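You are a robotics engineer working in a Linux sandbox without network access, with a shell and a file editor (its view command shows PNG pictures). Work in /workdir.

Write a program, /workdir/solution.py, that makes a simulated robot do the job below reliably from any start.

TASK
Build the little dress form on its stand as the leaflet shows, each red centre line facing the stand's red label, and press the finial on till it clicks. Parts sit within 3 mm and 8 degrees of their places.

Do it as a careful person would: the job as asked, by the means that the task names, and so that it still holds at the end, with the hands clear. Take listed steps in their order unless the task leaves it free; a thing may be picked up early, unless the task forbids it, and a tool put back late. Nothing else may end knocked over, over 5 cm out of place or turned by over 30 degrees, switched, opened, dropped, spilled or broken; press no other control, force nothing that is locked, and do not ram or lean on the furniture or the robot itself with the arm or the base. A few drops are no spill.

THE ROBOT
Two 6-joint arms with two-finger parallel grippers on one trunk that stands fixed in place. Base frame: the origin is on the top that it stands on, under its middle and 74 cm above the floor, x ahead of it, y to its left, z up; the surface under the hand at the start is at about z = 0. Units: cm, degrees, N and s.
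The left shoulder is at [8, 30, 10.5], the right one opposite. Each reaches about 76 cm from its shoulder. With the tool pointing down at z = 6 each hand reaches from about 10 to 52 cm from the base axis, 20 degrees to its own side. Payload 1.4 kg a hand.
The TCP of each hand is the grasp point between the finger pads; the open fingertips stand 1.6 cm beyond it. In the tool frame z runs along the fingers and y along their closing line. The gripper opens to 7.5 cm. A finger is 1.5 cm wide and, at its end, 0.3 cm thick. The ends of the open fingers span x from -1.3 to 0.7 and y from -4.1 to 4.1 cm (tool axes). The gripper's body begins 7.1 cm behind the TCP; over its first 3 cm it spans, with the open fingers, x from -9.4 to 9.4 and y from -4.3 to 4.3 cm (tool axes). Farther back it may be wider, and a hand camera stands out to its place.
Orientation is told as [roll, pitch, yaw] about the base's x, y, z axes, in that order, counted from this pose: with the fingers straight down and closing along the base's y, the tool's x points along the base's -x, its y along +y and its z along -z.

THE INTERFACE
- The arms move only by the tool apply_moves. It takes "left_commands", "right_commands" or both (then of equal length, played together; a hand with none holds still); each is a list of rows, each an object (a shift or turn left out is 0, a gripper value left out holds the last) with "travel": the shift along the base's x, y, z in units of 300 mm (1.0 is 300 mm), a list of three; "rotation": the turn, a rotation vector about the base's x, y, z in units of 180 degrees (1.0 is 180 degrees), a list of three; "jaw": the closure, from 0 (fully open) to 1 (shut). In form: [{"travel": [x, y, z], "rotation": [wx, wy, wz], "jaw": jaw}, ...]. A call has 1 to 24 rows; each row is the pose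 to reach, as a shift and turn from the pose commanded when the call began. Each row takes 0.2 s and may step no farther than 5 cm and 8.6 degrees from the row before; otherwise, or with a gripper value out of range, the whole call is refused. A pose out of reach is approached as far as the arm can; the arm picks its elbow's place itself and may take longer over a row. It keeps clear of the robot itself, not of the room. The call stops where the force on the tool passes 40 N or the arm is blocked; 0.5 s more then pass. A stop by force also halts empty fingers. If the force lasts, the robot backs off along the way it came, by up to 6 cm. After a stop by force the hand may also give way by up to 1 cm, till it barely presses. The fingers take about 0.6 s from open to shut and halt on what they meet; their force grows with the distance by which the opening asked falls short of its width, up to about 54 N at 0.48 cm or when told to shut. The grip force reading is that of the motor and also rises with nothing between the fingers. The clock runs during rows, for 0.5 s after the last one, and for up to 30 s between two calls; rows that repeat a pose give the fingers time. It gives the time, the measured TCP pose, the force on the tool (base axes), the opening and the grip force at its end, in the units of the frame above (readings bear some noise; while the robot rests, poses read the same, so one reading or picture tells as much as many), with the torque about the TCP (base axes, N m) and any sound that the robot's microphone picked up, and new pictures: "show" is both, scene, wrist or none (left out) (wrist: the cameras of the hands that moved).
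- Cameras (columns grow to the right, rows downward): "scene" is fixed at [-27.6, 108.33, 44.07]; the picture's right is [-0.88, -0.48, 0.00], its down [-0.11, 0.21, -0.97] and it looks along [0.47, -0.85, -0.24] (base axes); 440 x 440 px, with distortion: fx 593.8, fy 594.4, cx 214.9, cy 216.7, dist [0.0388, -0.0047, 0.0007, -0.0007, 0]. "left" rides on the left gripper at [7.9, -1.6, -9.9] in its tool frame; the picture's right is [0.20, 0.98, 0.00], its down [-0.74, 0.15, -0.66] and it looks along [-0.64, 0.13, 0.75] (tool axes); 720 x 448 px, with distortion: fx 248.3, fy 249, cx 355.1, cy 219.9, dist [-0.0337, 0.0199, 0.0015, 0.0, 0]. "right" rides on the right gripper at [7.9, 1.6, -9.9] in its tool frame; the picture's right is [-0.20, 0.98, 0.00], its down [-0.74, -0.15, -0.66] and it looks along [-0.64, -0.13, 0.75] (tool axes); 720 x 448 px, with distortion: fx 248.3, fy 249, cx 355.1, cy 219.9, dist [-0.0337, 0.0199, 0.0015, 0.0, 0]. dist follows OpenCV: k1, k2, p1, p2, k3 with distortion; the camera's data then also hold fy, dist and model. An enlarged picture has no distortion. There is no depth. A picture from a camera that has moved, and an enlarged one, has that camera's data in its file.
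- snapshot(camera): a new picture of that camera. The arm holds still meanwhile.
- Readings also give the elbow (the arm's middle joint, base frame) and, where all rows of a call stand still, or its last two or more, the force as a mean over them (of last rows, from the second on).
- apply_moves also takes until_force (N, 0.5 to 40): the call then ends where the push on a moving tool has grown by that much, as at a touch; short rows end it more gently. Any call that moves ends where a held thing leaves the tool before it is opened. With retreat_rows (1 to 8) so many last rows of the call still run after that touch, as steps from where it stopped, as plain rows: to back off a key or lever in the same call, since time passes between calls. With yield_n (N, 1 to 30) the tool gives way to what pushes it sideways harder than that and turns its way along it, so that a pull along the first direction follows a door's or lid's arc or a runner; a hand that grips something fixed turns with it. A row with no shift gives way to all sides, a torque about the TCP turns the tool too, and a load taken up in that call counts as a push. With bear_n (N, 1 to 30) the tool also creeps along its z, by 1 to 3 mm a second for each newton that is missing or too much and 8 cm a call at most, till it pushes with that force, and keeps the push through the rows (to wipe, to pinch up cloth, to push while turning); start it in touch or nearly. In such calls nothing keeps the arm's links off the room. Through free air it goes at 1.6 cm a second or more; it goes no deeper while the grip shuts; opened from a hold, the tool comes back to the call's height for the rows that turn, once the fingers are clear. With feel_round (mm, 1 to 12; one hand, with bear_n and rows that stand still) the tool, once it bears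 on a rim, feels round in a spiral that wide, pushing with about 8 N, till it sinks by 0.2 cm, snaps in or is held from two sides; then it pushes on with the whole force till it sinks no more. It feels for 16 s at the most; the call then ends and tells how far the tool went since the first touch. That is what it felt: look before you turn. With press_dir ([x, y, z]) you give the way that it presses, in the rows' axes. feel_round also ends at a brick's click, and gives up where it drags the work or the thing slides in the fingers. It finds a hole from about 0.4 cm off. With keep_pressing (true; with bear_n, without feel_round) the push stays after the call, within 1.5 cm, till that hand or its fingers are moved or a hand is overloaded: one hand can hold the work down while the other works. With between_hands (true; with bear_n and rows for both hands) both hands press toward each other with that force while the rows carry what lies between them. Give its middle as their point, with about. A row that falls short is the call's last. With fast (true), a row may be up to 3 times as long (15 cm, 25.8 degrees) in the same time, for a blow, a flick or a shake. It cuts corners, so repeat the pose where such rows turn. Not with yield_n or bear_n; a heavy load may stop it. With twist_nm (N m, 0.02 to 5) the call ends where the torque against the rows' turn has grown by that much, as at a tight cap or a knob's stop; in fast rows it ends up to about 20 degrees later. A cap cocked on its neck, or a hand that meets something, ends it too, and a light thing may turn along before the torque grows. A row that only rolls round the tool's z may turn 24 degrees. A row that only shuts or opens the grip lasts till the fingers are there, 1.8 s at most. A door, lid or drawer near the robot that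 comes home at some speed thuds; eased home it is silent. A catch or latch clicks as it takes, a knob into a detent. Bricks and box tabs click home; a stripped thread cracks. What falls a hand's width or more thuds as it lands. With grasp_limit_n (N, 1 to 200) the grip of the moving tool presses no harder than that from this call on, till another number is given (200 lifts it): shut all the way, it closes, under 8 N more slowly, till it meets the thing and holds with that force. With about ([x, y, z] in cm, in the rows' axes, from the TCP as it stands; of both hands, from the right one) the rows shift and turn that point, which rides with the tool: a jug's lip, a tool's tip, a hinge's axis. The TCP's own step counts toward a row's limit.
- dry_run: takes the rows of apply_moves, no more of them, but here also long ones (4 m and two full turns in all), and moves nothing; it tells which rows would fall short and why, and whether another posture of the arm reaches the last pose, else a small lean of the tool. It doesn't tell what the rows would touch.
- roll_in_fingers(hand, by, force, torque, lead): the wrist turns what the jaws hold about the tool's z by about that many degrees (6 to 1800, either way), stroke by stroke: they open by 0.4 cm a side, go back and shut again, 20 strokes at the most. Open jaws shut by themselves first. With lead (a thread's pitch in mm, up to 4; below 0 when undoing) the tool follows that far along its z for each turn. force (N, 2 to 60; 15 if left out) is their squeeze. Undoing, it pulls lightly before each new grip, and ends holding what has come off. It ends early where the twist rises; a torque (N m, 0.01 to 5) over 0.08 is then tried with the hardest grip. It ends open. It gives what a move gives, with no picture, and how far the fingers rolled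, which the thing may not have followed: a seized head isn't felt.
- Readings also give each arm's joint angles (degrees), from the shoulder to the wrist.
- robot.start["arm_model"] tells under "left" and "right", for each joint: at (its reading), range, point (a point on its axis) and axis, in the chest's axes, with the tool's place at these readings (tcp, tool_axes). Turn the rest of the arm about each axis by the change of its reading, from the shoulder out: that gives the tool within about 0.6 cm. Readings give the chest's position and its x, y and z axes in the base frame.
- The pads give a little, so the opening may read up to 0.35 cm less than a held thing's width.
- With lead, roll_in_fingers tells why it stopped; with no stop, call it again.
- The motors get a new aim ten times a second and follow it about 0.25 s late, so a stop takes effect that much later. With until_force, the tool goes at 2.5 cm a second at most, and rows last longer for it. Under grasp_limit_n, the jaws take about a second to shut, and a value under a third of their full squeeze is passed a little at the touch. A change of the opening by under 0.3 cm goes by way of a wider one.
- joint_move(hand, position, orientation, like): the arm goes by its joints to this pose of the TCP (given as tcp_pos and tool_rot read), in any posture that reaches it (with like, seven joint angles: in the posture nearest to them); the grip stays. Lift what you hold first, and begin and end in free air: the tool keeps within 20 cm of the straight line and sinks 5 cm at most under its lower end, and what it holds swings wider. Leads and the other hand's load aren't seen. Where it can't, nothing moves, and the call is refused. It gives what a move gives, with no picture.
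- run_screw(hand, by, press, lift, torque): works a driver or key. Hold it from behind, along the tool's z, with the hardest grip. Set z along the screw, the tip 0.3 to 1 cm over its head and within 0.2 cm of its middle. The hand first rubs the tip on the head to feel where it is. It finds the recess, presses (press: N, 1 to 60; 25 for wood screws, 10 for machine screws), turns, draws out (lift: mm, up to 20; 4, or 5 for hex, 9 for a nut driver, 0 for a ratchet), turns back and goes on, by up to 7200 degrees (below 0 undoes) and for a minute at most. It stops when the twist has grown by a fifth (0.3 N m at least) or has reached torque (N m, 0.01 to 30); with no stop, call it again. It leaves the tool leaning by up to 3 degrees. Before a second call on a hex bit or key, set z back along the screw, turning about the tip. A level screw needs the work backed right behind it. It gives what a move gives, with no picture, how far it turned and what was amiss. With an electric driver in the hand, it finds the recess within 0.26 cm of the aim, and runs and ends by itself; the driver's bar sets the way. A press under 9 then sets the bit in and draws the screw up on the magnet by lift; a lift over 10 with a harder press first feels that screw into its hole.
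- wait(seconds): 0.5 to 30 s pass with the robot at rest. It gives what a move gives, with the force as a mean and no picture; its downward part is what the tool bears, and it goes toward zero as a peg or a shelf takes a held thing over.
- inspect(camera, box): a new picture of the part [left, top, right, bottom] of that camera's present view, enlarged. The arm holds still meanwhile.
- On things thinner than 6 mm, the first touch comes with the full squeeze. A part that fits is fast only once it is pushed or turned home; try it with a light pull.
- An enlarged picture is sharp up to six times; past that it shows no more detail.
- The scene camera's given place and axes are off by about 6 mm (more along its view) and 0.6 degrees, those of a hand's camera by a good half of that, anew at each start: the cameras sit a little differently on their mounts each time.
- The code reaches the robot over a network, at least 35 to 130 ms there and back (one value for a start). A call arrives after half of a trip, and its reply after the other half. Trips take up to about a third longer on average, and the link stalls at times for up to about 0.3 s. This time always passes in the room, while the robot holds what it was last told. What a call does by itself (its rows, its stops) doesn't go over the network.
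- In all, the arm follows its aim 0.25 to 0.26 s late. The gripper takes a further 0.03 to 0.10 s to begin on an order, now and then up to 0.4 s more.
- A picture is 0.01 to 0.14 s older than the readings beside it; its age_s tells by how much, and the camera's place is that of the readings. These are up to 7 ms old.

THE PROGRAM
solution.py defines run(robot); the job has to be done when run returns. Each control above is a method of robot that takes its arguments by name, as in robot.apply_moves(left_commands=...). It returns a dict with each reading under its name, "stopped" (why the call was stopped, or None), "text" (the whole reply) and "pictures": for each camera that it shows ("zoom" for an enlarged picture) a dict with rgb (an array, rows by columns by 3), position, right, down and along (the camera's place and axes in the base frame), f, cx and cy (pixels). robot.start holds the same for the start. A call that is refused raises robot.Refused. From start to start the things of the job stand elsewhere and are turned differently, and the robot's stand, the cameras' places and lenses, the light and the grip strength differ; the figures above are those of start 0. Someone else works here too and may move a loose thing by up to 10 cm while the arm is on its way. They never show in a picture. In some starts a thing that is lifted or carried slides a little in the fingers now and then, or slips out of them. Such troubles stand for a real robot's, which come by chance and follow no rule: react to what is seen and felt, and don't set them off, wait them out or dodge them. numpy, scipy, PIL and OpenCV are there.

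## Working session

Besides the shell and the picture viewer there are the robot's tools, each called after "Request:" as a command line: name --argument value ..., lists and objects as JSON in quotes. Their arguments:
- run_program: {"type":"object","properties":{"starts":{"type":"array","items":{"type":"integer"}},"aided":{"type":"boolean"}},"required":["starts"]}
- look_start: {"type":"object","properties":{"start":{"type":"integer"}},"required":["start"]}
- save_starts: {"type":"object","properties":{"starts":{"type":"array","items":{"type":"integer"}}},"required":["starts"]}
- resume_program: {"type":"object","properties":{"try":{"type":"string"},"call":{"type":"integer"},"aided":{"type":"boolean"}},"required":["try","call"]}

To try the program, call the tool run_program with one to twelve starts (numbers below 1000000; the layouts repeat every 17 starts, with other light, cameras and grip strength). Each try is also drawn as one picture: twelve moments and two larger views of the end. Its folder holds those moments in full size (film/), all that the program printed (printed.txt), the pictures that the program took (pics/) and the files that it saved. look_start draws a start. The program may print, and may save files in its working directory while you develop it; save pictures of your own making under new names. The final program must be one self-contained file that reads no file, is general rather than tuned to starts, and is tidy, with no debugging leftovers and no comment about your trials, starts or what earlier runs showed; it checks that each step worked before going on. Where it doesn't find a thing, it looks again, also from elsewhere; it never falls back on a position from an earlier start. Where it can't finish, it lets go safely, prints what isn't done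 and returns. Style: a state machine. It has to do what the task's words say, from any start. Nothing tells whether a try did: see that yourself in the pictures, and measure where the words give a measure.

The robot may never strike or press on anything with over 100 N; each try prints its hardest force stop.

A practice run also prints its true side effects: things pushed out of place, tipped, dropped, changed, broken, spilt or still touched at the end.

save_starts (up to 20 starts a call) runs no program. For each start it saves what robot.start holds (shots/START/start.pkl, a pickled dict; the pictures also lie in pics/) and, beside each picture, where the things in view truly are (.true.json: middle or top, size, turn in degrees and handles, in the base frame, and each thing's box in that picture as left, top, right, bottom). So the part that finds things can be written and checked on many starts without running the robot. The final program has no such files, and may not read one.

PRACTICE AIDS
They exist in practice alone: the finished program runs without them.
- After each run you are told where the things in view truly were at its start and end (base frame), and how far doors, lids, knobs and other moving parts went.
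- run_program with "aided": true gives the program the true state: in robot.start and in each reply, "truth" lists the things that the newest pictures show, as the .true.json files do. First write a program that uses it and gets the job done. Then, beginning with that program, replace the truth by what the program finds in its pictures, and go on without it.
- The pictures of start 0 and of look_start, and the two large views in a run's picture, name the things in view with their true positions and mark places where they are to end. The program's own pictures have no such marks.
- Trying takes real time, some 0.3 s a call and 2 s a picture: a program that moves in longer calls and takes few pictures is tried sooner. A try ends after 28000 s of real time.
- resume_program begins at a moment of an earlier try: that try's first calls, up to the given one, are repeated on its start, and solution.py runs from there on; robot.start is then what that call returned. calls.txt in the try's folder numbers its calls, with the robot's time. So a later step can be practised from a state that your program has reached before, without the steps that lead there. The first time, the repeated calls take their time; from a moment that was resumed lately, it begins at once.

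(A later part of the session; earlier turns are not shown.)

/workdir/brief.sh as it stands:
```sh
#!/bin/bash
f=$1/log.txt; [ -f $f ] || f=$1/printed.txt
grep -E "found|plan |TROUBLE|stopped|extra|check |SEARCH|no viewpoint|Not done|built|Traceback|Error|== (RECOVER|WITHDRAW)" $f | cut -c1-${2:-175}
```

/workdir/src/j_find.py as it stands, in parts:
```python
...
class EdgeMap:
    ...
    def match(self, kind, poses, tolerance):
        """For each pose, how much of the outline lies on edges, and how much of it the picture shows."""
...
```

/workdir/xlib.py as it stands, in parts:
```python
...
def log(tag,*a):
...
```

Request:
run_program --starts '[1003,1004,1005,1006,1007,1008,1009,1010]' --aided false

```text
start 1003: the program ran to its end; ended at 810 s after 584 calls; force stops 0; side effects: none; picture: runs/031_start1003/film.png
truly, at the start (base frame, cm): square form pole middle [45.6, 11.0, 5.4], turned -90.0 degrees; skirt cage middle [30.0, 9.1, 2.1], turned -16.0 degrees; hip section middle [46.6, -8.8, 4.0], turned -180.0 degrees; waist section middle [8.8, -10.3, 2.2], turned -83.0 degrees; bust section middle [34.6, 23.6, 4.8], turned -16.0 degrees; neck section middle [37.6, -31.8, 2.5], turned -88.0 degrees; form arm middle [33.8, 37.1, 3.6], turned 0.0 degrees; neck plate middle [19.7, -15.8, 1.0], turned 92.0 degrees; wooden finial middle [49.0, -34.2, 2.1], turned -135.0 degrees; blue project board middle [35.6, -2.0, 1.4], turned -90.0 degrees; small form stand middle [31.6, -2.0, 2.6], turned -90.0 degrees; dress form leaflet middle [65.4, -2.0, 13.3], turned -90.0 degrees
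truly, at the end (base frame, cm): square form pole middle [31.6, -2.0, 6.8], turned 180.0 degrees; skirt cage middle [31.6, -2.0, 8.1], turned -90.0 degrees; hip section middle [31.7, -2.0, 13.0], turned -90.0 degrees; waist section middle [31.5, -2.0, 17.4], turned -90.0 degrees; bust section middle [31.1, -2.0, 22.6], turned -90.0 degrees; neck section middle [31.5, -2.0, 27.5], turned -89.0 degrees; form arm middle [31.5, -7.9, 21.3], turned -90.0 degrees; form arm middle [31.5, 3.9, 21.3], turned 90.0 degrees; neck plate middle [31.6, -2.0, 28.4], turned 108.0 degrees; wooden finial middle [31.5, -2.0, 30.3], turned -81.0 degrees
The form is built and the finial has clicked.

start 1004: the program ran to its end; ended at 925 s after 677 calls; force stops 0; side effects: none; picture: runs/031_start1004/film.png
truly, at the start (base frame, cm): square form pole middle [45.6, 31.0, 5.4], turned -90.0 degrees; skirt cage middle [19.0, 35.7, 2.1], turned -25.0 degrees; hip section middle [42.3, -16.5, 4.0], turned -103.0 degrees; waist section middle [38.1, 43.4, 2.8], turned -58.0 degrees; bust section middle [45.3, 19.0, 4.8], turned -166.0 degrees; neck section middle [32.2, 31.7, 2.5], turned 29.0 degrees; form arm middle [24.2, -20.8, 3.6], turned 100.0 degrees; form arm middle [19.3, 50.0, 4.2], turned 136.0 degrees; neck plate middle [17.2, -5.4, 1.0], turned 39.0 degrees; wooden finial middle [28.7, -12.4, 2.1], turned -167.0 degrees; blue project board middle [35.6, 18.0, 1.4], turned -90.0 degrees; small form stand middle [31.6, 18.0, 2.6], turned -90.0 degrees; dress form leaflet middle [65.6, 16.4, 13.3], turned -90.0 degrees
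truly, at the end (base frame, cm): square form pole middle [31.6, 18.0, 6.8], turned -90.0 degrees; skirt cage middle [31.7, 18.0, 8.1], turned -90.0 degrees; hip section middle [31.8, 18.0, 13.0], turned -91.0 degrees; waist section middle [31.7, 18.0, 17.4], turned -91.0 degrees; bust section middle [31.3, 18.0, 22.6], turned -91.0 degrees; neck section middle [31.7, 18.0, 27.5], turned -91.0 degrees; form arm middle [31.6, 12.1, 21.3], turned -91.0 degrees; form arm middle [31.8, 23.9, 21.3], turned 89.0 degrees; neck plate middle [31.7, 18.0, 28.4], turned 84.0 degrees; wooden finial middle [31.7, 18.0, 30.3], turned -130.0 degrees; small form stand middle [31.6, 18.0, 2.6], turned -90.0 degrees; blue project board middle [35.6, 18.0, 1.4], turned -90.0 degrees
The form is built and the finial has clicked.

start 1005: the program ran to its end; ended at 894 s after 630 calls; force stops 0; side effects: none; picture: runs/031_start1005/film.png
truly, at the start (base frame, cm): square form pole middle [45.6, 21.0, 5.4], turned -90.0 degrees; skirt cage middle [48.2, 13.8, 2.1], turned -98.0 degrees; hip section middle [47.1, -24.3, 4.0], turned 159.0 degrees; waist section middle [44.9, 39.6, 2.8], turned -89.0 degrees; bust section middle [19.9, 35.7, 4.8], turned 70.0 degrees; form arm middle [47.2, 2.0, 4.2], turned -167.0 degrees; form arm middle [52.0, 30.0, 4.2], turned -52.0 degrees; neck plate middle [32.3, -24.0, 1.0], turned -48.0 degrees; wooden finial middle [40.7, 9.8, 2.1], turned -11.0 degrees; blue project board middle [35.6, 8.0, 1.4], turned -90.0 degrees; small form stand middle [31.6, 8.0, 2.6], turned -90.0 degrees
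truly, at the end (base frame, cm): square form pole middle [31.6, 8.0, 6.8], turned -90.0 degrees; skirt cage middle [31.6, 8.0, 8.1], turned -90.0 degrees; hip section middle [31.8, 8.0, 13.0], turned -90.0 degrees; waist section middle [31.6, 8.0, 17.4], turned -90.0 degrees; bust section middle [31.2, 8.0, 22.6], turned -91.0 degrees; neck section middle [31.6, 8.0, 27.5], turned -92.0 degrees; form arm middle [31.5, 2.2, 21.3], turned -91.0 degrees; form arm middle [31.7, 13.9, 21.3], turned 89.0 degrees
The form is built and the finial has clicked.

start 1006: the program ran to its end; ended at 1026 s after 766 calls; force stops 0; side effects: none; picture: runs/031_start1006/film.png
truly, at the start (base frame, cm): square form pole middle [45.6, 21.0, 5.4], turned -90.0 degrees; skirt cage middle [18.7, 39.1, 2.1], turned 54.0 degrees; hip section middle [49.1, -18.9, 4.0], turned 121.0 degrees; waist section middle [32.0, 26.5, 2.8], turned -129.0 degrees; bust section middle [40.6, 35.7, 4.8], turned -89.0 degrees; neck section middle [48.8, 11.7, 2.5], turned 19.0 degrees; form arm middle [27.0, -29.8, 3.6], turned 24.0 degrees; form arm middle [35.4, 17.4, 4.2], turned -65.0 degrees; neck plate middle [41.1, -2.2, 1.0], turned -103.0 degrees; wooden finial middle [39.0, -8.3, 2.1], turned 45.0 degrees; blue project board middle [35.6, 8.0, 1.4], turned -90.0 degrees; small form stand middle [31.6, 8.0, 2.6], turned -90.0 degrees; dress form leaflet middle [65.4, 8.0, 13.3], turned -90.0 degrees
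truly, at the end (base frame, cm): square form pole middle [31.6, 8.0, 6.8], turned -90.0 degrees; skirt cage middle [31.7, 8.0, 8.1], turned -90.0 degrees; hip section middle [31.8, 8.0, 13.0], turned -90.0 degrees; waist section middle [31.7, 8.1, 17.4], turned -90.0 degrees; bust section middle [31.3, 8.1, 22.6], turned -91.0 degrees; neck section middle [31.7, 8.1, 27.5], turned -92.0 degrees; form arm middle [31.6, 2.2, 21.3], turned -91.0 degrees; form arm middle [31.8, 14.0, 21.3], turned 89.0 degrees; neck plate middle [31.7, 8.1, 28.4], turned -68.0 degrees; wooden finial middle [31.7, 8.1, 30.3], turned 67.0 degrees
The form is built and the finial has clicked.

start 1007: the program ran to its end; ended at 934 s after 664 calls; force stops 0; side effects: none; picture: runs/031_start1007/film.png
truly, at the start (base frame, cm): square form pole middle [45.6, 21.0, 5.4], turned -90.0 degrees; skirt cage middle [20.9, 2.4, 2.1], turned 91.0 degrees; hip section middle [35.8, -23.4, 4.0], turned 70.0 degrees; waist section middle [15.9, 15.1, 2.7], turned 109.0 degrees; bust section middle [49.7, 34.2, 4.8], turned 84.0 degrees; neck section middle [11.5, -12.3, 1.9], turned -9.0 degrees; form arm middle [51.1, 1.6, 4.2], turned -147.0 degrees; form arm middle [30.6, 46.2, 3.6], turned -136.0 degrees; neck plate middle [21.4, -15.7, 1.0], turned -117.0 degrees; wooden finial middle [47.5, -5.4, 2.1], turned 36.0 degrees; blue project board middle [35.6, 8.0, 1.4], turned -90.0 degrees; small form stand middle [31.6, 8.0, 2.6], turned -90.0 degrees; dress form leaflet middle [65.4, 8.0, 13.3], turned -90.0 degrees
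truly, at the end (base frame, cm): square form pole middle [31.6, 8.0, 6.8], turned 180.0 degrees; skirt cage middle [31.6, 8.0, 8.1], turned 90.0 degrees; hip section middle [31.8, 8.0, 13.0], turned -90.0 degrees; waist section middle [31.6, 8.0, 17.4], turned -90.0 degrees; bust section middle [31.3, 8.1, 22.6], turned -90.0 degrees; neck section middle [31.7, 8.1, 27.5], turned -90.0 degrees; form arm middle [31.6, 2.2, 21.3], turned -90.0 degrees; form arm middle [31.7, 13.9, 21.3], turned 90.0 degrees; neck plate middle [31.7, 8.1, 28.4], turned -94.0 degrees; wooden finial middle [31.7, 8.1, 30.3], turned 58.0 degrees
The form is built and the finial has clicked.

start 1008: the program ran to its end; ended at 1207 s after 792 calls; force stops 0; side effects: none; picture: runs/031_start1008/film.png
truly, at the start (base frame, cm): square form pole middle [45.6, 1.0, 5.4], turned -90.0 degrees; skirt cage middle [42.3, 20.9, 2.1], turned 90.0 degrees; hip section middle [23.4, -27.8, 4.0], turned -59.0 degrees; waist section middle [20.8, 11.0, 2.8], turned -121.0 degrees; bust section middle [46.6, -7.7, 4.8], turned -139.0 degrees; neck section middle [31.2, -0.7, 2.5], turned -102.0 degrees; form arm middle [11.6, -17.2, 1.4], turned 87.0 degrees; form arm middle [27.6, 24.8, 3.6], turned 32.0 degrees; neck plate middle [23.6, -0.7, 1.0], turned -32.0 degrees; wooden finial middle [24.1, -10.1, 2.1], turned -177.0 degrees; blue project board middle [35.6, -12.0, 1.4], turned -90.0 degrees; small form stand middle [31.6, -12.0, 2.6], turned -90.0 degrees; dress form leaflet middle [65.8, -11.4, 13.3], turned -89.0 degrees
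truly, at the end (base frame, cm): square form pole middle [31.6, -12.0, 6.8], turned -180.0 degrees; skirt cage middle [31.6, -12.0, 8.1], turned 90.0 degrees; hip section middle [31.9, -12.0, 13.0], turned -90.0 degrees; waist section middle [31.7, -12.0, 17.4], turned -89.0 degrees; bust section middle [31.4, -11.9, 22.6], turned -89.0 degrees; neck section middle [31.8, -11.9, 27.5], turned -89.0 degrees; form arm middle [31.8, -17.8, 21.3], turned -89.0 degrees; form arm middle [31.7, -6.1, 21.3], turned 91.0 degrees; neck plate middle [31.8, -11.9, 28.4], turned 13.0 degrees; wooden finial middle [31.8, -11.9, 30.3], turned 123.0 degrees; blue denim shorts middle [16.7, 77.0, 0.5], its own corners (two of the hem, then the upper outer ends) [[40.5, 108.6, 1.3], [40.4, 45.4, 0.8], [-7.4, 57.2, 0.8], [-7.4, 96.5, 1.7]], the middle of its top edge [-7.5, 77.0, 0.4], 100% lying open; small form stand middle [31.6, -12.0, 2.6], turned -90.0 degrees; blue project board middle [35.6, -12.0, 1.4], turned -90.0 degrees
The form is built and the finial has clicked.

start 1009: the program ran to its end; ended at 2006 s after 1255 calls; force stops 0; side effects: none; picture: runs/031_start1009/film.png
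truly, at the start (base frame, cm): square form pole middle [45.6, 21.0, 5.4], turned -90.0 degrees; skirt cage middle [19.0, 5.2, 2.1], turned 89.0 degrees; hip section middle [30.3, -21.3, 4.0], turned -88.0 degrees; waist section middle [33.9, 30.6, 2.8], turned -122.0 degrees; bust section middle [48.3, 32.0, 4.8], turned -27.0 degrees; neck section middle [30.3, 18.0, 2.5], turned -70.0 degrees; form arm middle [39.0, 13.5, 4.2], turned 87.0 degrees; form arm middle [42.0, 45.4, 3.6], turned -176.0 degrees; neck plate middle [49.6, -6.2, 1.0], turned 99.0 degrees; wooden finial middle [22.5, -22.9, 2.1], turned 162.0 degrees; blue project board middle [35.6, 8.0, 1.4], turned -90.0 degrees; small form stand middle [31.6, 8.0, 2.6], turned -90.0 degrees; dress form leaflet middle [65.4, 8.0, 13.3], turned -90.0 degrees
truly, at the end (base frame, cm): square form pole middle [31.6, 8.0, 6.8], turned -90.0 degrees; skirt cage middle [31.6, 8.0, 8.1], turned 90.0 degrees; hip section middle [31.8, 8.1, 13.0], turned -90.0 degrees; waist section middle [31.6, 8.0, 17.4], turned -90.0 degrees; bust section middle [31.2, 8.0, 22.6], turned -91.0 degrees; neck section middle [31.7, 8.0, 27.5], turned -91.0 degrees; form arm middle [31.7, 13.9, 21.3], turned 89.0 degrees; form arm middle [31.5, 2.2, 21.3], turned -91.0 degrees; neck plate middle [31.7, 8.0, 28.4], turned 106.0 degrees; wooden finial middle [31.6, 8.0, 30.3], turned -177.0 degrees
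The form is built and the finial has clicked.

start 1010: the program ran to its end; ended at 1002 s after 743 calls; force stops 0; side effects: none; picture: runs/031_start1010/film.png
truly, at the start (base frame, cm): square form pole middle [45.6, 16.0, 5.4], turned -90.0 degrees; skirt cage middle [23.5, 39.4, 1.8], turned -162.0 degrees; hip section middle [41.2, -19.6, 4.0], turned -93.0 degrees; waist section middle [6.8, 16.1, 2.2], turned -145.0 degrees; bust section middle [35.4, 19.1, 4.8], turned -165.0 degrees; neck section middle [39.3, 9.1, 2.5], turned -96.0 degrees; form arm middle [26.5, -13.8, 4.2], turned -170.0 degrees; form arm middle [22.0, 24.7, 4.2], turned -25.0 degrees; neck plate middle [20.3, -6.1, 1.0], turned 83.0 degrees; wooden finial middle [22.1, 5.8, 2.1], turned -173.0 degrees; blue project board middle [35.6, 3.0, 1.4], turned -90.0 degrees; small form stand middle [31.6, 3.0, 2.6], turned -90.0 degrees; dress form leaflet middle [65.4, 3.0, 13.3], turned -90.0 degrees
truly, at the end (base frame, cm): skirt cage middle [31.6, 3.0, 8.1], turned 90.0 degrees; hip section middle [31.8, 3.0, 13.0], turned -90.0 degrees; waist section middle [31.6, 3.0, 17.4], turned -90.0 degrees; bust section middle [31.2, 3.0, 22.6], turned -91.0 degrees; neck section middle [31.6, 3.0, 27.5], turned -92.0 degrees; form arm middle [31.5, -2.9, 21.3], turned -91.0 degrees; form arm middle [31.6, 8.8, 21.3], turned 89.0 degrees; neck plate middle [31.6, 3.0, 28.4], turned 29.0 degrees; wooden finial middle [31.6, 3.0, 30.3], turned 171.0 degrees
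The form is built and the finial has clicked.
```

```bash
cd /workdir; for s in 1003 1004 1005 1006 1007 1008 1010; do echo "== $s"; ./brief.sh runs/031_start$s 150 | grep -E "TROUBLE|stopped|SEARCH|no viewpoint|Traceback"; done; echo; ./brief.sh runs/031_start1009 150 | grep -v "found\|check "
```

```text
== 1003
== SEARCH neck call 419 clock 590.0 real 1129 cpu 77
== 1004
== SEARCH bust call 76 clock 180.7 real 322 cpu 55
== 1005
== 1006
TROUBLE Trouble('the second arm has slid in the fingers')
== SEARCH second arm call 506 clock 689.8 real 1332 cpu 90
== 1007
TROUBLE Trouble('the first arm has slid in the fingers')
== 1008
== SEARCH neck call 58 clock 147.9 real 279 cpu 47
TROUBLE Trouble('there is no way for the right arm')
== 1010
TROUBLE Trouble('the pole does not go in')
TROUBLE Trouble('the waist has slid in the fingers')
== SEARCH plate call 627 clock 847.1 real 1557 cpu 86

   plan first arm -inf None
   plan second arm -inf left grip yaw 45 tilt 5 w 2.9 stage [21.71 38.37  0.6 ] yaw -120.0 lean 0.0
   plan first arm -inf left grip yaw 167 tilt 10 w 2.6 stage [21.6  23.37  0.6 ] yaw -120.0 lean 0.0
== SEARCH first arm call 93 clock 215.9 real 407 cpu 81
   no viewpoint 0
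== RECOVER first arm call 201 clock 418.2 real 723 cpu 117
== SEARCH first arm call 202 clock 419.8 real 725 cpu 117
== RECOVER first arm call 314 clock 638.5 real 1052 cpu 153
== SEARCH first arm call 315 clock 640.1 real 1053 cpu 153
   plan neck -inf left grip yaw 30 tilt 20 w 2.7 stage [ 21.36 -11.63   0.6 ] yaw -100.0 lean 0.0
   plan pole 4 left grip yaw -90 tilt 10 w 0.9 FINAL [31.52  8.32  2.06] yaw 89.7 lean 0.2
   plan cage 4 left grip yaw 180 tilt 15 w 5.4 FINAL [31.54  8.37  6.6 ] yaw 90.8 lean 0.2
   plan hip 4 right grip yaw 180 tilt 35 w 1.2 FINAL [31.57  8.37  9.61] yaw -89.5 lean 0.2
   [528] extra {'stopped in row 8 (right hand)': 'the held thing left the tool; the commanded pose is now the measured one'}
   [528] stopped: stopped in row 8 (right hand): the held thing left the tool; the commanded pose is now the measured one
TROUBLE Trouble('the part has left the fingers')
== RECOVER hip call 528 clock 970.4 real 1557 cpu 192
== SEARCH hip call 529 clock 972.2 real 1558 cpu 192
   plan hip 4 right grip yaw 180 tilt 35 w 1.2 FINAL [31.57  8.37  9.61] yaw -89.5 lean 0.2
   [556] extra {'stopped in row 6 (right hand)': 'the held thing left the tool; the commanded pose is now the measured one'}
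   [556] stopped: stopped in row 6 (right hand): the held thing left the tool; the commanded pose is now the measured one
TROUBLE Trouble('the part has left the fingers')
== RECOVER hip call 556 clock 1008.7 real 1610 cpu 194
== SEARCH hip call 557 clock 1010.6 real 1612 cpu 194
   plan hip 4 right grip yaw 180 tilt 35 w 1.2 FINAL [31.57  8.37  9.61] yaw -89.5 lean 0.2
   plan waist 4 left grip yaw 90 tilt 25 w 2.4 FINAL [31.67  8.3  15.16] yaw -90.6 lean 0.1
   plan bust 4 left grip yaw 90 tilt 50 w 1.3 FINAL [31.6   8.41 18.37] yaw -90.7 lean 0.1
   [678] extra {'stopped in row 2 (left hand)': 'the held thing left the tool; the commanded pose is now the measured one'}
   [678] stopped: stopped in row 2 (left hand): the held thing left the tool; the commanded pose is now the measured one
TROUBLE Trouble('the part has left the fingers')
== RECOVER bust call 678 clock 1164.9 real 1910 cpu 205
== SEARCH bust call 679 clock 1166.5 real 1912 cpu 205
   plan bust 4 left grip yaw 90 tilt 50 w 1.3 FINAL [31.6   8.41 18.37] yaw -90.7 lean 0.1
   plan first arm 4 left grip yaw 180 tilt 5 w 2.7 stage [21.6  23.37  0.6 ] yaw -120.0 lean 0.0
   plan first arm 99 left grip yaw 180 tilt 10 w 2.7 stage [26.6  23.33  0.6 ] yaw -140.0 lean 0.0
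   plan first arm 99 right grip yaw 180 tilt 40 w 2.7 FINAL [31.48  2.09 17.64] yaw -90.9 lean 0.3
   plan second arm 4 left grip yaw -167 tilt 45 w 2.6 FINAL [31.65 14.61 17.73] yaw 88.6 lean 0.3
TROUBLE Trouble('the second arm has slid in the fingers')
== RECOVER second arm call 842 clock 1397.0 real 2331 cpu 230
   plan second arm 4 left grip yaw 175 tilt 44 w 2.5 stage [46.71 38.19  0.6 ] yaw 180.0 lean 0.0
   plan second arm 99 left grip yaw -167 tilt 50 w 2.6 FINAL [31.69 14.45 17.79] yaw 88.3 lean 0.8
TROUBLE Trouble('the second arm has slid in the fingers')
== RECOVER second arm call 881 clock 1460.6 real 2447 cpu 239
   plan second arm 4 left grip yaw -179 tilt 47 w 2.4 stage [46.71 38.19  0.6 ] yaw 180.0 lean 0.0
   plan second arm 99 left grip yaw -167 tilt 50 w 2.6 FINAL [31.67 14.43 17.8 ] yaw 88.6 lean 0.9
TROUBLE Trouble('the second arm has slid in the fingers')
== RECOVER second arm call 924 clock 1534.0 real 2584 cpu 252
   plan second arm 4 left grip yaw 139 tilt 43 w 2.4 stage [41.71 38.23  0.6 ] yaw 180.0 lean 0.0
   plan second arm 99 left grip yaw -167 tilt 50 w 2.6 FINAL [31.66 14.43 17.83] yaw 88.5 lean 1.1
== SEARCH second arm call 946 clock 1570.9 real 2654 cpu 254
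   plan second arm 4 left grip yaw 180 tilt 10 w 2.7 stage [41.71 38.23  0.6 ] yaw 180.0 lean 0.0
   plan second arm 99 left grip yaw -167 tilt 50 w 2.6 FINAL [31.66 14.43 17.83] yaw 88.5 lean 1.1
TROUBLE Trouble('the second arm has slid in the fingers')
== RECOVER second arm call 1009 clock 1660.6 real 2769 cpu 260
   plan second arm 4 left grip yaw 179 tilt 50 w 2.5 stage [46.71 38.19  0.6 ] yaw 180.0 lean 0.0
   plan second arm 99 left grip yaw -167 tilt 50 w 2.6 FINAL [31.67 14.3  17.86] yaw 88.6 lean 1.4
   plan neck 4 left grip yaw 45 tilt 40 w 2.6 FINAL [31.51  8.18 25.58] yaw -91.5 lean 0.4
   plan plate 4 right grip yaw 15 tilt 15 w 3.0 stage [ 26.33 -16.67   0.6 ] yaw 0.0 lean 0.0
   plan plate 99 left grip yaw -60 tilt 45 w 3.0 FINAL [31.52  8.35 27.95] yaw 13.6 lean 0.2
   plan finial 4 left grip yaw -75 tilt 45 w 2.2 FINAL [31.58  8.36 28.76] yaw 28.5 lean 0.1
   [1238] extra {'heard': 'snap'}
== WITHDRAW finial call 1254 clock 2001.2 real 3235 cpu 298
The form is built and the finial has clicked.
```

View /workdir/runs/031_start1005/film.png

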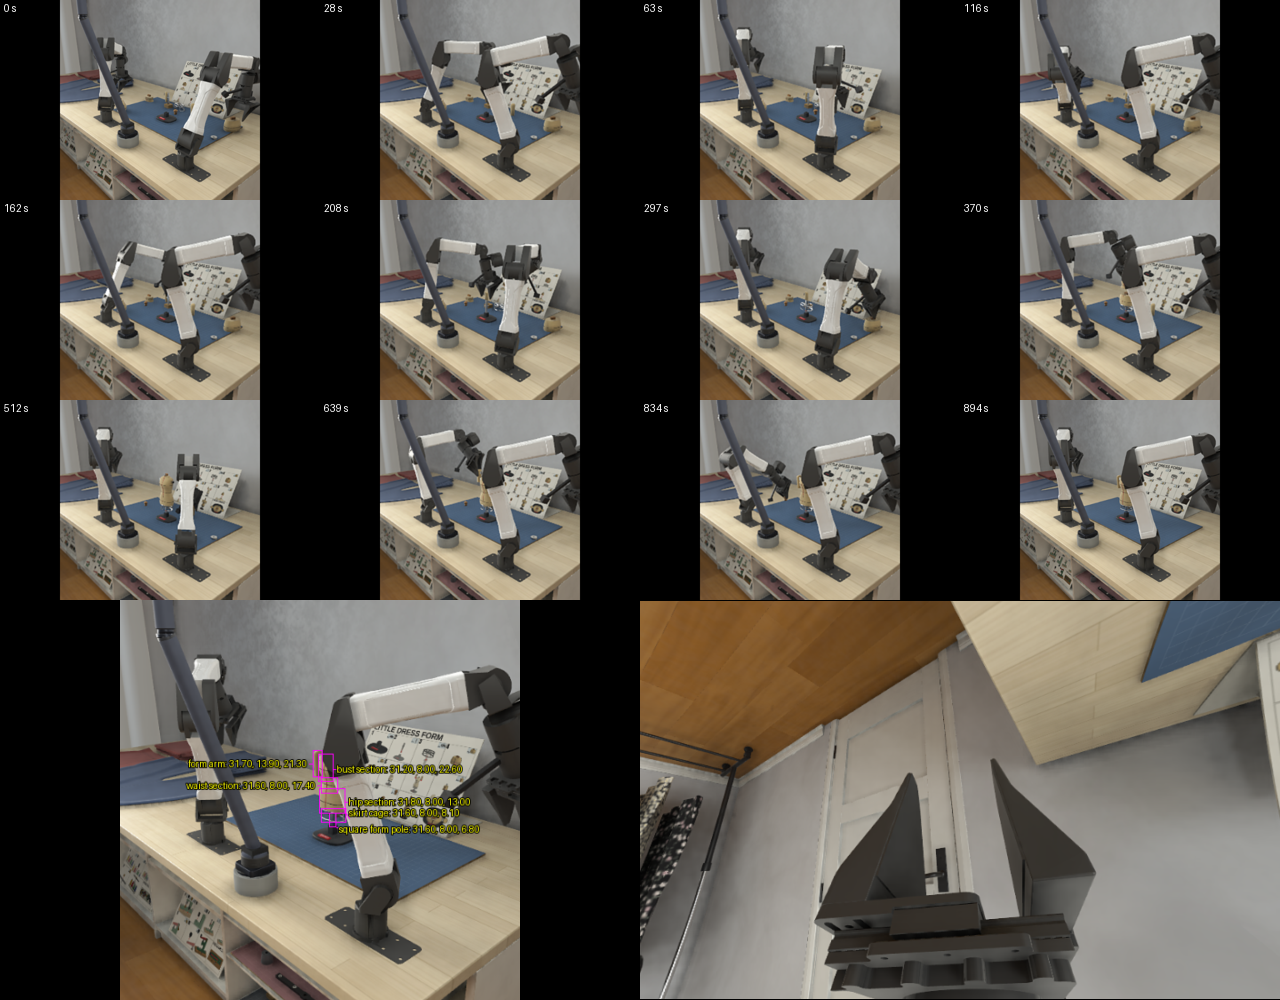

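```bash
cd /workdir && ls runs/031_start1005/fit_*finial* | tail -2; tail -22 runs/031_start1005/log.txt | cut -c1-170; echo; sed -n '/== FETCH first arm/,/call 330/p' runs/031_start1009/log.txt | cut -c1-170 | head -110
```

```text
runs/031_start1005/fit_0608_finial.jpg
runs/031_start1005/fit_0619_finial.jpg
      refit 0.87 #608 finial [31.8   8.46 28.92] yaw -31.6 lean 0.7
   sight [0.03 0.25 0.31] base 0.65 [ 0.3 -0.3  0.5]
== PRESS finial call 608 clock 857.8 real 1546 cpu 86
   push 0.22 [ 0.06 -0.03  0.21] [ 0.3 -0.2  0.5]
   push 0.05 [ 0.04 -0.    0.21] [-0.3  0.7  0.8]
   push -0.20 [ 0.11 -0.19  0.18] [-0.3 -0.1  2.7]
   push -0.20 [ 0.09 -0.1   0.15] [ 0.2 -0.3  1. ]
   [613] extra {'heard': 'snap'}
   push -0.20 [0.   0.04 0.08] [-0.4  0.9  0.6]
== RELEASE finial call 613 clock 864.5 real 1562 cpu 86
   eased [-0.02  0.01  0.09] [-1.9 -1.   1.5]
== CHECK finial call 617 clock 869.6 real 1568 cpu 86
      refit 0.81 #619 finial [31.77  8.55 28.75] yaw -91.8 lean 0.1
   check finial [0.02 0.08 0.54] finial [31.77  8.55 28.75] yaw -91.8 lean 0.1
== CHOOSE finial call 619 clock 869.6 real 1573 cpu 86
== AUDIT finial call 619 clock 869.6 real 1573 cpu 86
      refit 0.88 #624 arm [31.54  2.65 17.69] yaw -92.1 lean 4.0
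   check first arm [0.09 0.08 4.15] arm [31.54  2.65 17.69] yaw -92.1 lean 4.0
      refit 0.58 #629 arm [31.88 14.48 17.62] yaw 87.7 lean 4.2
   check second arm [0.22 0.02 4.37] arm [31.88 14.48 17.62] yaw 87.7 lean 4.2
== WITHDRAW finial call 629 clock 889.2 real 1603 cpu 88
The form is built and the finial has clicked.

== FETCH first arm call 89 clock 208.6 real 397 cpu 80
      round waist 0.92
      round plate 0.78
      round bust 0.77
      round first arm 0.00
== SEARCH first arm call 93 clock 215.9 real 407 cpu 81
      find arm False [0.06 0.12 0.12]
      find arm True [0.06 0.12 0.12 0.28 0.28 0.26 0.24 0.22 0.18]
      refit 0.39 #108 arm [55.22  7.14  1.54] yaw 34.6 lean 91.2
      refit 0.40 #113 arm [55.09 -2.24  1.58] yaw -127.4 lean 87.1
      find arm False [0.19 0.21 0.15]
      find arm True [0.19 0.21 0.15 0.31 0.27 0.31 0.27 0.3  0.27]
      refit 0.40 #128 arm [55.6   4.84  1.1 ] yaw 110.5 lean 85.1
      refit 0.32 #132 arm [55.67  8.92  1.21] yaw 174.8 lean 88.8
      refit 0.40 #137 arm [55.03 -2.51  1.64] yaw -125.8 lean 86.9
      find arm False [0.3  0.29 0.14]
      find arm True [0.3  0.29 0.14 0.27 0.18 0.11 0.29 0.23 0.14]
      refit 0.22 #164 arm [41.73 45.7   0.  ] yaw -67.0 lean 1.5
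   no viewpoint 0
      refit 0.00 #168 arm [  2.32 -20.38   0.6 ] yaw 111.4 lean 87.2
      refit 0.39 #172 arm [ 26.78 -46.57   0.63] yaw 30.1 lean 76.1
      find arm False [0.37 0.37 0.43]
      find arm True [0.37 0.37 0.43 0.11 0.33 0.22 0.15 0.19 0.15]
      refit 0.45 #196 arm [41.86 45.65  0.01] yaw 149.5 lean 0.6
      refit 0.08 #201 arm [ 28.98 -48.84   1.18] yaw 68.1 lean 83.8
TROUBLE Trouble('first arm not found')
== RECOVER first arm call 201 clock 418.2 real 723 cpu 117
== CHOOSE first arm call 202 clock 419.8 real 725 cpu 117
== SEARCH first arm call 202 clock 419.8 real 725 cpu 117
      find arm False [0.18 0.16 0.08]
      find arm True [0.18 0.16 0.08 0.26 0.03 0.25 0.29 0.22 0.32]
      refit 0.40 #218 arm [54.99 -1.47  1.68] yaw 45.6 lean 92.6
      refit 0.39 #222 arm [55.24  7.99  1.63] yaw 68.0 lean 101.4
      refit 0.39 #227 arm [55.03 -2.16  1.63] yaw -126.5 lean 88.3
      find arm False [0.15 0.17 0.16]
      find arm True [0.15 0.17 0.16 0.3  0.29 0.28 0.26 0.29 0.26]
      refit 0.43 #242 arm [55.44  4.11  1.23] yaw 109.9 lean 84.8
      refit 0.41 #247 arm [54.54 -3.04  1.9 ] yaw 104.1 lean 80.7
      refit 0.35 #252 arm [55.79  8.84  1.09] yaw -116.1 lean 95.5
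      find arm False [0.28 0.27 0.32]
      find arm True [0.28 0.27 0.32 0.27 0.26 0.18 0.16 0.13 0.15]
      refit 0.17 #278 arm [41.71 45.74  0.05] yaw -67.4 lean 1.8
      refit 0.41 #283 arm [ 26.13 -46.44   1.16] yaw 29.2 lean 82.1
      find arm False [0.36 0.29 0.29]
      find arm True [0.36 0.29 0.29 0.14 0.27 0.12 0.08 0.17 0.17]
      refit 0.42 #309 arm [41.85 45.64 -0.01] yaw 146.7 lean 0.7
      refit 0.39 #314 arm [ 26.29 -46.49   0.98] yaw 30.0 lean 78.2
TROUBLE Trouble('first arm not found')
== RECOVER first arm call 314 clock 638.5 real 1052 cpu 153
== CHOOSE first arm call 315 clock 640.1 real 1053 cpu 153
== SEARCH first arm call 315 clock 640.1 real 1053 cpu 153
      find arm False [0.23 0.22 0.11]
      find arm True [0.23 0.22 0.11 0.24 0.03 0.22 0.26 0.3  0.18]
      refit 0.34 #332 arm [55.35 -9.33  1.31] yaw 53.0 lean 90.8
      refit 0.37 #337 arm [55.26  8.05  1.59] yaw 68.5 lean 99.0
      find arm False [0.16 0.17 0.22]
      find arm True [0.16 0.17 0.22 0.3  0.29 0.27 0.27 0.28 0.29]
      refit 0.34 #354 arm [55.53  4.87  1.24] yaw 135.2 lean 84.2
      refit 0.35 #358 arm [55.52  9.08  1.3 ] yaw -129.0 lean 93.1
      refit 0.40 #363 arm [54.96 -2.6   1.69] yaw 135.0 lean 82.8
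      find arm False [0.42 0.35 0.3 ]
      find arm True [0.42 0.35 0.3  0.16 0.27 0.25 0.17 0.09 0.24]
      refit 0.51 #390 arm [41.82 45.67 -0.01] yaw 142.9 lean 0.5
   found first arm arm [41.82 45.67 -0.01] yaw 142.9 lean 0.5
== CHOOSE first arm call 390 clock 788.0 real 1255 cpu 174
   plan neck -inf left grip yaw 30 tilt 20 w 2.7 stage [ 21.36 -11.63   0.6 ] yaw -100.0 lean 0.0
== FETCH neck call 390 clock 788.0 real 1256 cpu 175
      round stand 0.93
      round waist 0.94
      round neck 0.99
      round bust 0.83
      refit 0.90 #395 neck [30.33 18.29  0.59] yaw -69.9 lean 0.3
   at [ 0.04  0.06 -0.12] [-0.5 -0.3 -0.5]
   gap 2.62 2.666456211359412
== SET_DOWN neck call 405 clock 806.9 real 1280 cpu 176
      refit 0.95 #409 neck [ 21.33 -11.35   5.28] yaw -99.7 lean 0.7
   slid 0.10 0.4
   down [-0.07 -0.09 -0.03] [0.1 0.  0. ]
      refit 0.87 #416 neck [ 21.35 -11.72   0.55] yaw -100.1 lean 0.1
== CHOOSE neck call 416 clock 821.6 real 1305 cpu 176
   plan pole 4 left grip yaw -90 tilt 10 w 0.9 FINAL [31.52  8.32  2.06] yaw 89.7 lean 0.2
== FETCH pole call 416 clock 821.6 real 1305 cpu 177
      round bust 0.94
      round pole 0.86
      round first arm 0.73
      refit 0.81 #421 pole [45.59 21.21  0.62] yaw 90.0 lean 0.2
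   at [ 0.08  0.02 -0.03] [-0.2  0.9 -0.6]
   gap 0.91 0.9460000000000002
== PRESENT pole call 429 clock 839.3 real 1330 cpu 177
      round stand 0.92
      round waist 0.96
      refit 0.74 #439 pole [31.33  8.36  6.62] yaw 88.6 lean 0.8
   sight [0.17 4.58 1.69] base 0.74 [-0.3 -0.4  0.2]
   slid 0.10 1.8
== LINE_UP pole call 439 clock 853.0 real 1358 cpu 178
   settle [ 0.03 -0.01  2.94] [ 1.5  0.1 -0.2]
      refit 0.76 #445 pole [31.57  8.39  4.94] yaw 89.6 lean 0.7
   sight [0.1  2.91 0.27] base 0.74 [ 0.5 -0.3  0. ]
   slid 0.02 0.2
== ENTER pole call 446 clock 859.0 real 1368 cpu 178
   push 2.16 [ 0.01 -0.    2.39] [ 0.7 -1.1  0.8]
   push 2.16 [-0.05 -0.04  2.35] [ 0.9 -0.7  1.4]
   push 2.16 [-0.04  0.02  2.36] [ 1.6 -1.2  4.7]
   push 2.16 [-0.07 -0.12  1.83] [-2.1  2.9 -2.1]
      refit 0.77 #453 pole [31.52  8.36  3.86] yaw 90.2 lean 0.4
   sight [0.01 1.84 0.39] base 0.72 [-0.1  0.  -0.2]
== SEAT pole call 453 clock 865.0 real 1380 cpu 178
   push 0.85 [0.06 0.   0.79] [ 0.7 -0.9  0.5]
   push 0.05 [ 0.04 -0.03  0.15] [ 0.4 -0.3 -0.5]
   push -0.15 [-0.07 -0.02 -0.02] [ 1.7 -1.6  2.3]
```

```bash
cd /workdir && awk '/== CHOOSE first arm/{n++} n>=1' runs/031_start1009/log.txt | sed -n '/plan second arm 4 left grip yaw -167 tilt 45/,/plan neck 4/p' | grep -v "round\|settle" | cut -c1-160 | head -130
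```

```text
   plan second arm 4 left grip yaw -167 tilt 45 w 2.6 FINAL [31.65 14.61 17.73] yaw 88.6 lean 0.3
== FETCH second arm call 818 clock 1353.1 real 2254 cpu 224
      refit 0.76 #824 arm [21.54 38.18  0.63] yaw -119.2 lean 1.2
   at [-0.03 -0.02  0.01] [ 0.4 -0.9  0.1]
   gap 2.48 2.631949361720265
== PRESENT second arm call 831 clock 1377.6 real 2287 cpu 225
      refit 0.57 #842 arm [31.85 14.94 20.74] yaw 106.9 lean 1.0
   sight [ 1.05  2.99 18.63] base 0.76 [-0.5 -0.2  0. ]
   slid 0.45 18.3
TROUBLE Trouble('the second arm has slid in the fingers')
== RECOVER second arm call 842 clock 1397.0 real 2331 cpu 230
== CHOOSE second arm call 843 clock 1403.0 real 2339 cpu 230
   plan second arm 4 left grip yaw 175 tilt 44 w 2.5 stage [46.71 38.19  0.6 ] yaw 180.0 lean 0.0
== SET_DOWN second arm call 843 clock 1403.0 real 2339 cpu 231
      refit 0.62 #849 arm [46.69 37.91  6.66] yaw 179.3 lean 0.6
   slid 0.06 0.3
   down [ 0.04 -0.01  0.03] [ 0.3 -0.4  0. ]
      refit 0.68 #856 arm [46.69 38.23  0.58] yaw 180.0 lean 0.3
== CHOOSE second arm call 856 clock 1426.2 real 2384 cpu 232
   plan second arm 99 left grip yaw -167 tilt 50 w 2.6 FINAL [31.69 14.45 17.79] yaw 88.3 lean 0.8
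== FETCH second arm call 856 clock 1426.2 real 2384 cpu 233
      refit 0.66 #861 arm [46.71 38.26  0.57] yaw 180.0 lean 1.0
   at [-0.06  0.   -0.08] [-0.8 -0.7 -0.3]
   gap 2.42 2.6234297958828456
== PRESENT second arm call 871 clock 1444.3 real 2409 cpu 233
      refit 0.48 #881 arm [31.93 14.67 21.06] yaw 100.8 lean 2.2
   sight [ 0.85  3.34 12.65] base 0.75 [ 0.  -0.1  0.7]
   slid 0.26 12.1
TROUBLE Trouble('the second arm has slid in the fingers')
== RECOVER second arm call 881 clock 1460.6 real 2447 cpu 239
== CHOOSE second arm call 882 clock 1467.0 real 2455 cpu 239
   plan second arm 4 left grip yaw -179 tilt 47 w 2.4 stage [46.71 38.19  0.6 ] yaw 180.0 lean 0.0
== SET_DOWN second arm call 882 clock 1467.0 real 2456 cpu 240
      refit 0.66 #888 arm [47.12 37.93  6.68] yaw 179.0 lean 2.2
   slid 0.42 2.0
   down [ 0.07  0.05 -0.07] [-0.1 -0.4  0.4]
      refit 0.49 #895 arm [46.53 38.4   0.59] yaw 180.0 lean 0.5
== CHOOSE second arm call 895 clock 1489.6 real 2497 cpu 241
   plan second arm 99 left grip yaw -167 tilt 50 w 2.6 FINAL [31.67 14.43 17.8 ] yaw 88.6 lean 0.9
== FETCH second arm call 895 clock 1489.6 real 2497 cpu 241
      refit 0.48 #900 arm [46.6  38.49  0.57] yaw -180.0 lean 1.1
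   at [-0.08 -0.02 -0.15] [ 0.  -0.7  0.6]
   gap 2.59 2.6234297958828456
== PRESENT second arm call 908 clock 1505.9 real 2519 cpu 242
      refit 0.51 #918 arm [32.04 14.34 21.3 ] yaw 98.4 lean 1.5
   sight [ 0.69  3.56 10.16] base 0.77 [ 0.3 -0.7 -0.5]
   slid 0.41 9.7
== LINE_UP second arm call 918 clock 1522.3 real 2558 cpu 247
      refit 0.52 #924 arm [31.76 14.2  19.6 ] yaw 134.0 lean 4.5
   sight [ 1.29  1.91 45.89] base 0.79 [ 0.2  0.4 -0.2]
   slid 0.86 46.3
TROUBLE Trouble('the second arm has slid in the fingers')
== RECOVER second arm call 924 clock 1534.0 real 2584 cpu 252
== CHOOSE second arm call 926 clock 1540.9 real 2594 cpu 252
   plan second arm 4 left grip yaw 139 tilt 43 w 2.4 stage [41.71 38.23  0.6 ] yaw 180.0 lean 0.0
== SET_DOWN second arm call 926 clock 1540.9 real 2594 cpu 252
      refit 0.78 #932 arm [41.67 38.18  6.62] yaw 179.8 lean 1.4
   slid 0.11 1.4
   down [0.05 0.02 0.13] [0.  0.5 1.9]
   down [ 0.07 -0.01  0.1 ] [-0.3  0.9  4. ]
   down [ 0.08 -0.02  0.08] [-0.4  0.6  4.1]
      refit 0.68 #941 arm [41.85 38.13  0.6 ] yaw 168.9 lean 0.0
== CHOOSE second arm call 941 clock 1564.6 real 2644 cpu 253
   plan second arm 99 left grip yaw -167 tilt 50 w 2.6 FINAL [31.66 14.43 17.83] yaw 88.5 lean 1.1
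== FETCH second arm call 941 clock 1564.6 real 2644 cpu 254
      refit 0.36 #946 arm [41.84 38.2   0.56] yaw 168.9 lean 0.2
== SEARCH second arm call 946 clock 1570.9 real 2654 cpu 254
      find arm False [0.64 0.49 0.46]
   found second arm arm [41.73 38.26  0.63] yaw -76.7 lean 1.2
== CHOOSE second arm call 957 clock 1587.4 real 2677 cpu 256
   plan second arm 4 left grip yaw 180 tilt 10 w 2.7 stage [41.71 38.23  0.6 ] yaw 180.0 lean 0.0
== FETCH second arm call 957 clock 1587.4 real 2678 cpu 256
      refit 0.83 #963 arm [41.67 38.27  0.61] yaw -76.7 lean 0.6
   at [-0.01  0.11 -0.06] [3.  0.7 0.8]
   gap 2.42 2.7011543194931753
== SET_DOWN second arm call 973 clock 1609.9 real 2705 cpu 257
      refit 0.98 #977 arm [41.76 38.25  6.53] yaw -179.8 lean 1.4
   slid 0.14 0.6
   down [0.05 0.1  0.21] [1.4 0.5 1. ]
   down [ 0.07 -0.03 -0.02] [-0.8 -0.3 -0.2]
      refit 0.97 #985 arm [41.81 38.27  0.62] yaw 180.0 lean 0.2
== CHOOSE second arm call 985 clock 1626.7 real 2729 cpu 257
   plan second arm 99 left grip yaw -167 tilt 50 w 2.6 FINAL [31.66 14.43 17.83] yaw 88.5 lean 1.1
== FETCH second arm call 985 clock 1626.7 real 2730 cpu 258
      refit 0.76 #990 arm [41.78 38.26  0.6 ] yaw -180.0 lean 0.2
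   at [0.03 0.02 0.03] [ 0.1 -0.3 -0.7]
   gap 2.52 2.6234297958828456
== PRESENT second arm call 999 clock 1644.3 real 2747 cpu 258
      refit 0.80 #1009 arm [31.75 14.67 21.05] yaw 103.1 lean 0.8
   sight [ 0.77  3.2  14.51] base 0.76 [-1.1  0.  -0.3]
   slid 0.32 14.0
TROUBLE Trouble('the second arm has slid in the fingers')
== RECOVER second arm call 1009 clock 1660.6 real 2769 cpu 260
== CHOOSE second arm call 1010 clock 1663.0 real 2770 cpu 260
   plan second arm 4 left grip yaw 179 tilt 50 w 2.5 stage [46.71 38.19  0.6 ] yaw 180.0 lean 0.0
== SET_DOWN second arm call 1010 clock 1663.0 real 2771 cpu 261
      refit 0.75 #1016 arm [46.69 38.    6.64] yaw 179.2 lean 0.1
   slid 0.05 0.2
   down [ 0.04  0.07 -0.02] [ 0.7 -0.5  0.4]
      refit 0.79 #1023 arm [46.79 38.22  0.62] yaw 180.0 lean 0.1
== CHOOSE second arm call 1023 clock 1685.4 real 2795 cpu 262
   plan second arm 99 left grip yaw -167 tilt 50 w 2.6 FINAL [31.67 14.3  17.86] yaw 88.6 lean 1.4
== FETCH second arm call 1023 clock 1685.4 real 2796 cpu 262
      refit 0.69 #1028 arm [46.79 38.23  0.59] yaw 180.0 lean 0.1
   at [-0.    0.07 -0.02] [-0.3  0.2 -0.4]
   gap 2.48 2.6234297958828456
== PRESENT second arm call 1038 clock 1703.0 real 2812 cpu 263
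      refit 0.81 #1048 arm [31.86 13.95 21.04] yaw 85.4 lean 3.2
   sight [0.09 3.29 5.73] base 0.77 [ 0.1 -0.8 -1.2]
   slid 0.37 6.0
== LINE_UP second arm call 1048 clock 1719.5 real 2835 cpu 265
      refit 0.83 #1056 arm [31.59 14.36 19.3 ] yaw 87.3 lean 1.2
   sight [0.13 1.42 1.61] base 0.79 [0.1 0.2 1.2]
   slid 0.10 1.7
== ENTER second arm call 1057 clock 1730.4 real 2851 cpu 266
   push 0.77 [-0.03 -0.1   0.92] [-0.1  0.  -0.5]
      refit 0.81 #1061 arm [31.6  14.25 18.83] yaw 88.2 lean 1.5
   sight [0.04 0.94 0.56] base 0.79 [0.8 0.3 0.9]
== SEAT second arm call 1061 clock 1733.1 real 2857 cpu 267
   push 0.39 [-0.   -0.07  0.31] [0.4 0.3 1.4]
   push 0.05 [-0.05  0.03  0.16] [0.8 0.5 0.2]
   push -0.15 [ 0.08 -0.07  0.01] [ 1.4  0.2 -0.1]
      refit 0.77 #1067 arm [31.76 14.27 17.93] yaw 88.5 lean 1.6
   sight [0.04 0.05 0.72] base 0.77 [0.3 0.3 0.8]
== RELEASE second arm call 1067 clock 1739.7 real 2869 cpu 268
   eased [ 0.07 -0.09  0.05] [ 0.2 -0.1  1.4]
== CHECK second arm call 1071 clock 1746.1 real 2876 cpu 268
      refit 0.77 #1073 arm [31.72 14.43 17.73] yaw 91.4 lean 1.0
   check second arm [0.13 0.03 3.2 ] arm [31.72 14.43 17.73] yaw 91.4 lean 1.0
== CHOOSE second arm call 1073 clock 1746.1 real 2880 cpu 270
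```

```bash
cd /workdir && head -42 runs/031_start1009/log.txt | cut -c1-150; python - <<'EOF'
import cv2,numpy as np
d='runs/031_start1009/'
def row(ns):
    ims=[cv2.imread(d+'fit_%04d_arm.jpg'%n) for n in ns]
    im=np.hstack(ims); return cv2.resize(im,(1800,int(im.shape[0]*1800/im.shape[1])))
cv2.imwrite('/tmp/m1.png',np.vstack([row([881,888]),row([895,900,946]),row([196,309,390])]))
EOF
python - <<'EOF'
import glob,re,collections
out=collections.defaultdict(list)
for f in sorted(glob.glob('/workdir/runs/02[4-9]*/printed.txt')+glob.glob('/workdir/runs/03*/log.txt')):
    L=open(f).read().split('\n'); h=None; gap=None
    for i,l in enumerate(L):
        m=re.match(r'\s+plan (first|second) arm \S+ (\w+) grip yaw (\S+) tilt (\S+)',l)
        if m: h=int(m[3]); t=int(m[4]); gap=None
        elif 'plan ' in l: h=None
        if h is not None and l.strip().startswith('gap'): gap=l.split()[1]
        if h is not None and gap and l.strip().startswith('slid'):
            out[abs(h)].append((t,float(gap),float(l.split()[2]))); h=None
for k in sorted(out): print(k,len(out[k]),' '.join('%d:%.2f:%.0f'%x for x in out[k]))
EOF
```

```text
== SURVEY None call 0 clock 0.0 real 0 cpu 0
      find stand False [0.62 0.18 0.3 ]
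   found stand stand [31.51  8.32  0.67] yaw -90.3 lean 0.2
      find holder False [0.6  0.6  0.15]
   found holder holder [45.62 21.2   0.63] yaw 89.1 lean 0.5
      find hip False [0.47 0.23 0.12]
      find bust False [0.45 0.39 0.23]
      find waist False [0.59 0.12 0.12]
   found waist waist [34.01 30.89  0.62] yaw -122.2 lean 0.7
      find cage False [0.67 0.38 0.22]
   found cage cage [18.89  5.58  0.6 ] yaw 89.0 lean 0.1
      find pole False [0.46 0.46 0.23 0.46]
      find arm False [0.43 0.39 0.41]
      find arm False [0.43 0.39 0.41]
      find neck False [0.8  0.68 0.13]
   found neck neck [30.27 18.3   0.63] yaw -71.1 lean 0.3
      find finial False [0.83 0.46 0.06]
   found finial finial [ 22.2  -22.51   0.64] yaw 6.9 lean 0.1
      find plate False [0.75 0.54 0.58]
   found plate plate [49.45 -6.01  0.6 ] yaw 7.0 lean 1.0
      find hip True [0.47 0.23 0.19 0.1  0.18 0.1  0.11 0.08 0.18]
      refit 0.82 #45 hip [ 29.92 -20.94   0.54] yaw -88.1 lean 0.3
   found hip hip [ 29.92 -20.94   0.54] yaw -88.1 lean 0.3
      find bust True [0.45 0.39 0.23 0.13 0.1  0.11 0.18 0.17 0.1 ]
      refit 0.80 #50 bust [48.66 32.57  0.61] yaw -27.1 lean 0.6
   found bust bust [48.66 32.57  0.61] yaw -27.1 lean 0.6
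      find pole True [0.46 0.46 0.23 0.46 0.38 0.31 0.27 0.3  0.31 0.29]
      refit 0.78 #54 pole [45.71 21.18  0.6 ] yaw 91.2 lean 1.1
   found pole pole [45.71 21.18  0.6 ] yaw 91.2 lean 1.1
      find arm True [0.43 0.39 0.41 0.2  0.14 0.2  0.2  0.18 0.24]
      refit 0.73 #58 arm [40.05 13.65 -0.38] yaw -175.5 lean 5.6
   found first arm arm [40.05 13.65 -0.38] yaw -175.5 lean 5.6
      find arm True [0.67 0.41 0.44 0.2  0.14 0.2  0.2  0.18 0.24]
      refit 0.50 #62 arm [39.14 14.15  0.7 ] yaw -89.3 lean 2.6
   found second arm arm [39.14 14.15  0.7 ] yaw -89.3 lean 2.6
== CHOOSE None call 62 clock 169.5 real 334 cpu 75
   plan first arm -inf None
   plan second arm -inf left grip yaw 45 tilt 5 w 2.9 stage [21.71 38.37  0.6 ] yaw -120.0 lean 0.0
== FETCH second arm call 62 clock 169.5 real 338 cpu 79
      round stand 0.93
      round bust 0.83
      round pole 0.74
0 33 0:2.47:1 15:2.49:1 0:2.44:0 0:2.46:2 20:2.55:2 10:2.39:0 10:2.47:1 5:2.40:1 10:2.49:1 10:2.49:2 25:2.50:1 10:2.48:0 20:2.54:2 10:2.47:2 0:2.45:1 0:2.44:1 5:2.41:1 5:2.44:1 5:2.46:1 0:2.44:1 25:2.52:2 10:2.46:0 25:2.51:1 5:2.43:1 10:2.49:1 10:2.49:1 5:2.45:1 0:2.43:1 5:2.41:1 10:2.48:1 10:2.47:0 0:2.43:0 10:2.38:1
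15 2 55:2.48:2 59:2.47:1
45 1 5:2.59:9
75 1 60:2.89:3
105 1 25:2.53:1
135 1 15:2.49:1
155 7 35:2.42:2 45:2.43:2 35:2.44:3 30:2.42:3 40:2.44:1 35:2.43:1 45:2.42:3
165 2 80:2.38:1 91:2.43:0
167 26 50:2.52:4 40:2.53:11 35:2.50:4 50:2.49:2 35:2.50:2 45:2.48:1 55:2.50:2 45:2.52:15 45:2.52:7 55:2.44:4 45:2.49:2 50:2.49:2 40:2.51:3 35:2.48:2 50:2.51:2 10:2.33:1 50:2.48:1 40:2.45:31 40:2.46:1 40:2.49:2 60:2.43:1 45:2.48:18 50:2.42:12 50:2.59:10 50:2.52:14 50:2.48:6
180 53 45:2.52:4 5:2.46:2 45:2.46:15 45:2.52:0 45:2.52:2 40:2.52:0 45:2.53:2 40:2.47:11 40:2.46:12 40:2.55:1 45:2.55:1 45:2.52:1 40:2.52:1 15:2.39:2 45:2.56:3 45:2.50:4 40:2.53:2 40:2.57:2 45:2.51:1 15:2.51:1 40:2.46:10 5:2.48:1 45:2.52:1 50:2.52:1 20:2.51:0 10:2.48:1 45:2.54:2 40:2.52:2 45:2.52:1 40:2.52:3 5:2.46:1 10:2.49:2 45:2.52:1 15:2.44:1 45:2.53:4 45:2.55:2 40:2.53:3 45:2.54:0 40:2.51:3 45:2.51:1 5:2.46:1 45:2.53:2 40:2.52:8 10:2.49:7 40:2.53:2 35:2.44:8 40:2.52:1 40:2.55:1 10:2.48:2 40:2.52:7 10:2.42:1 40:2.52:3 45:2.52:1
```

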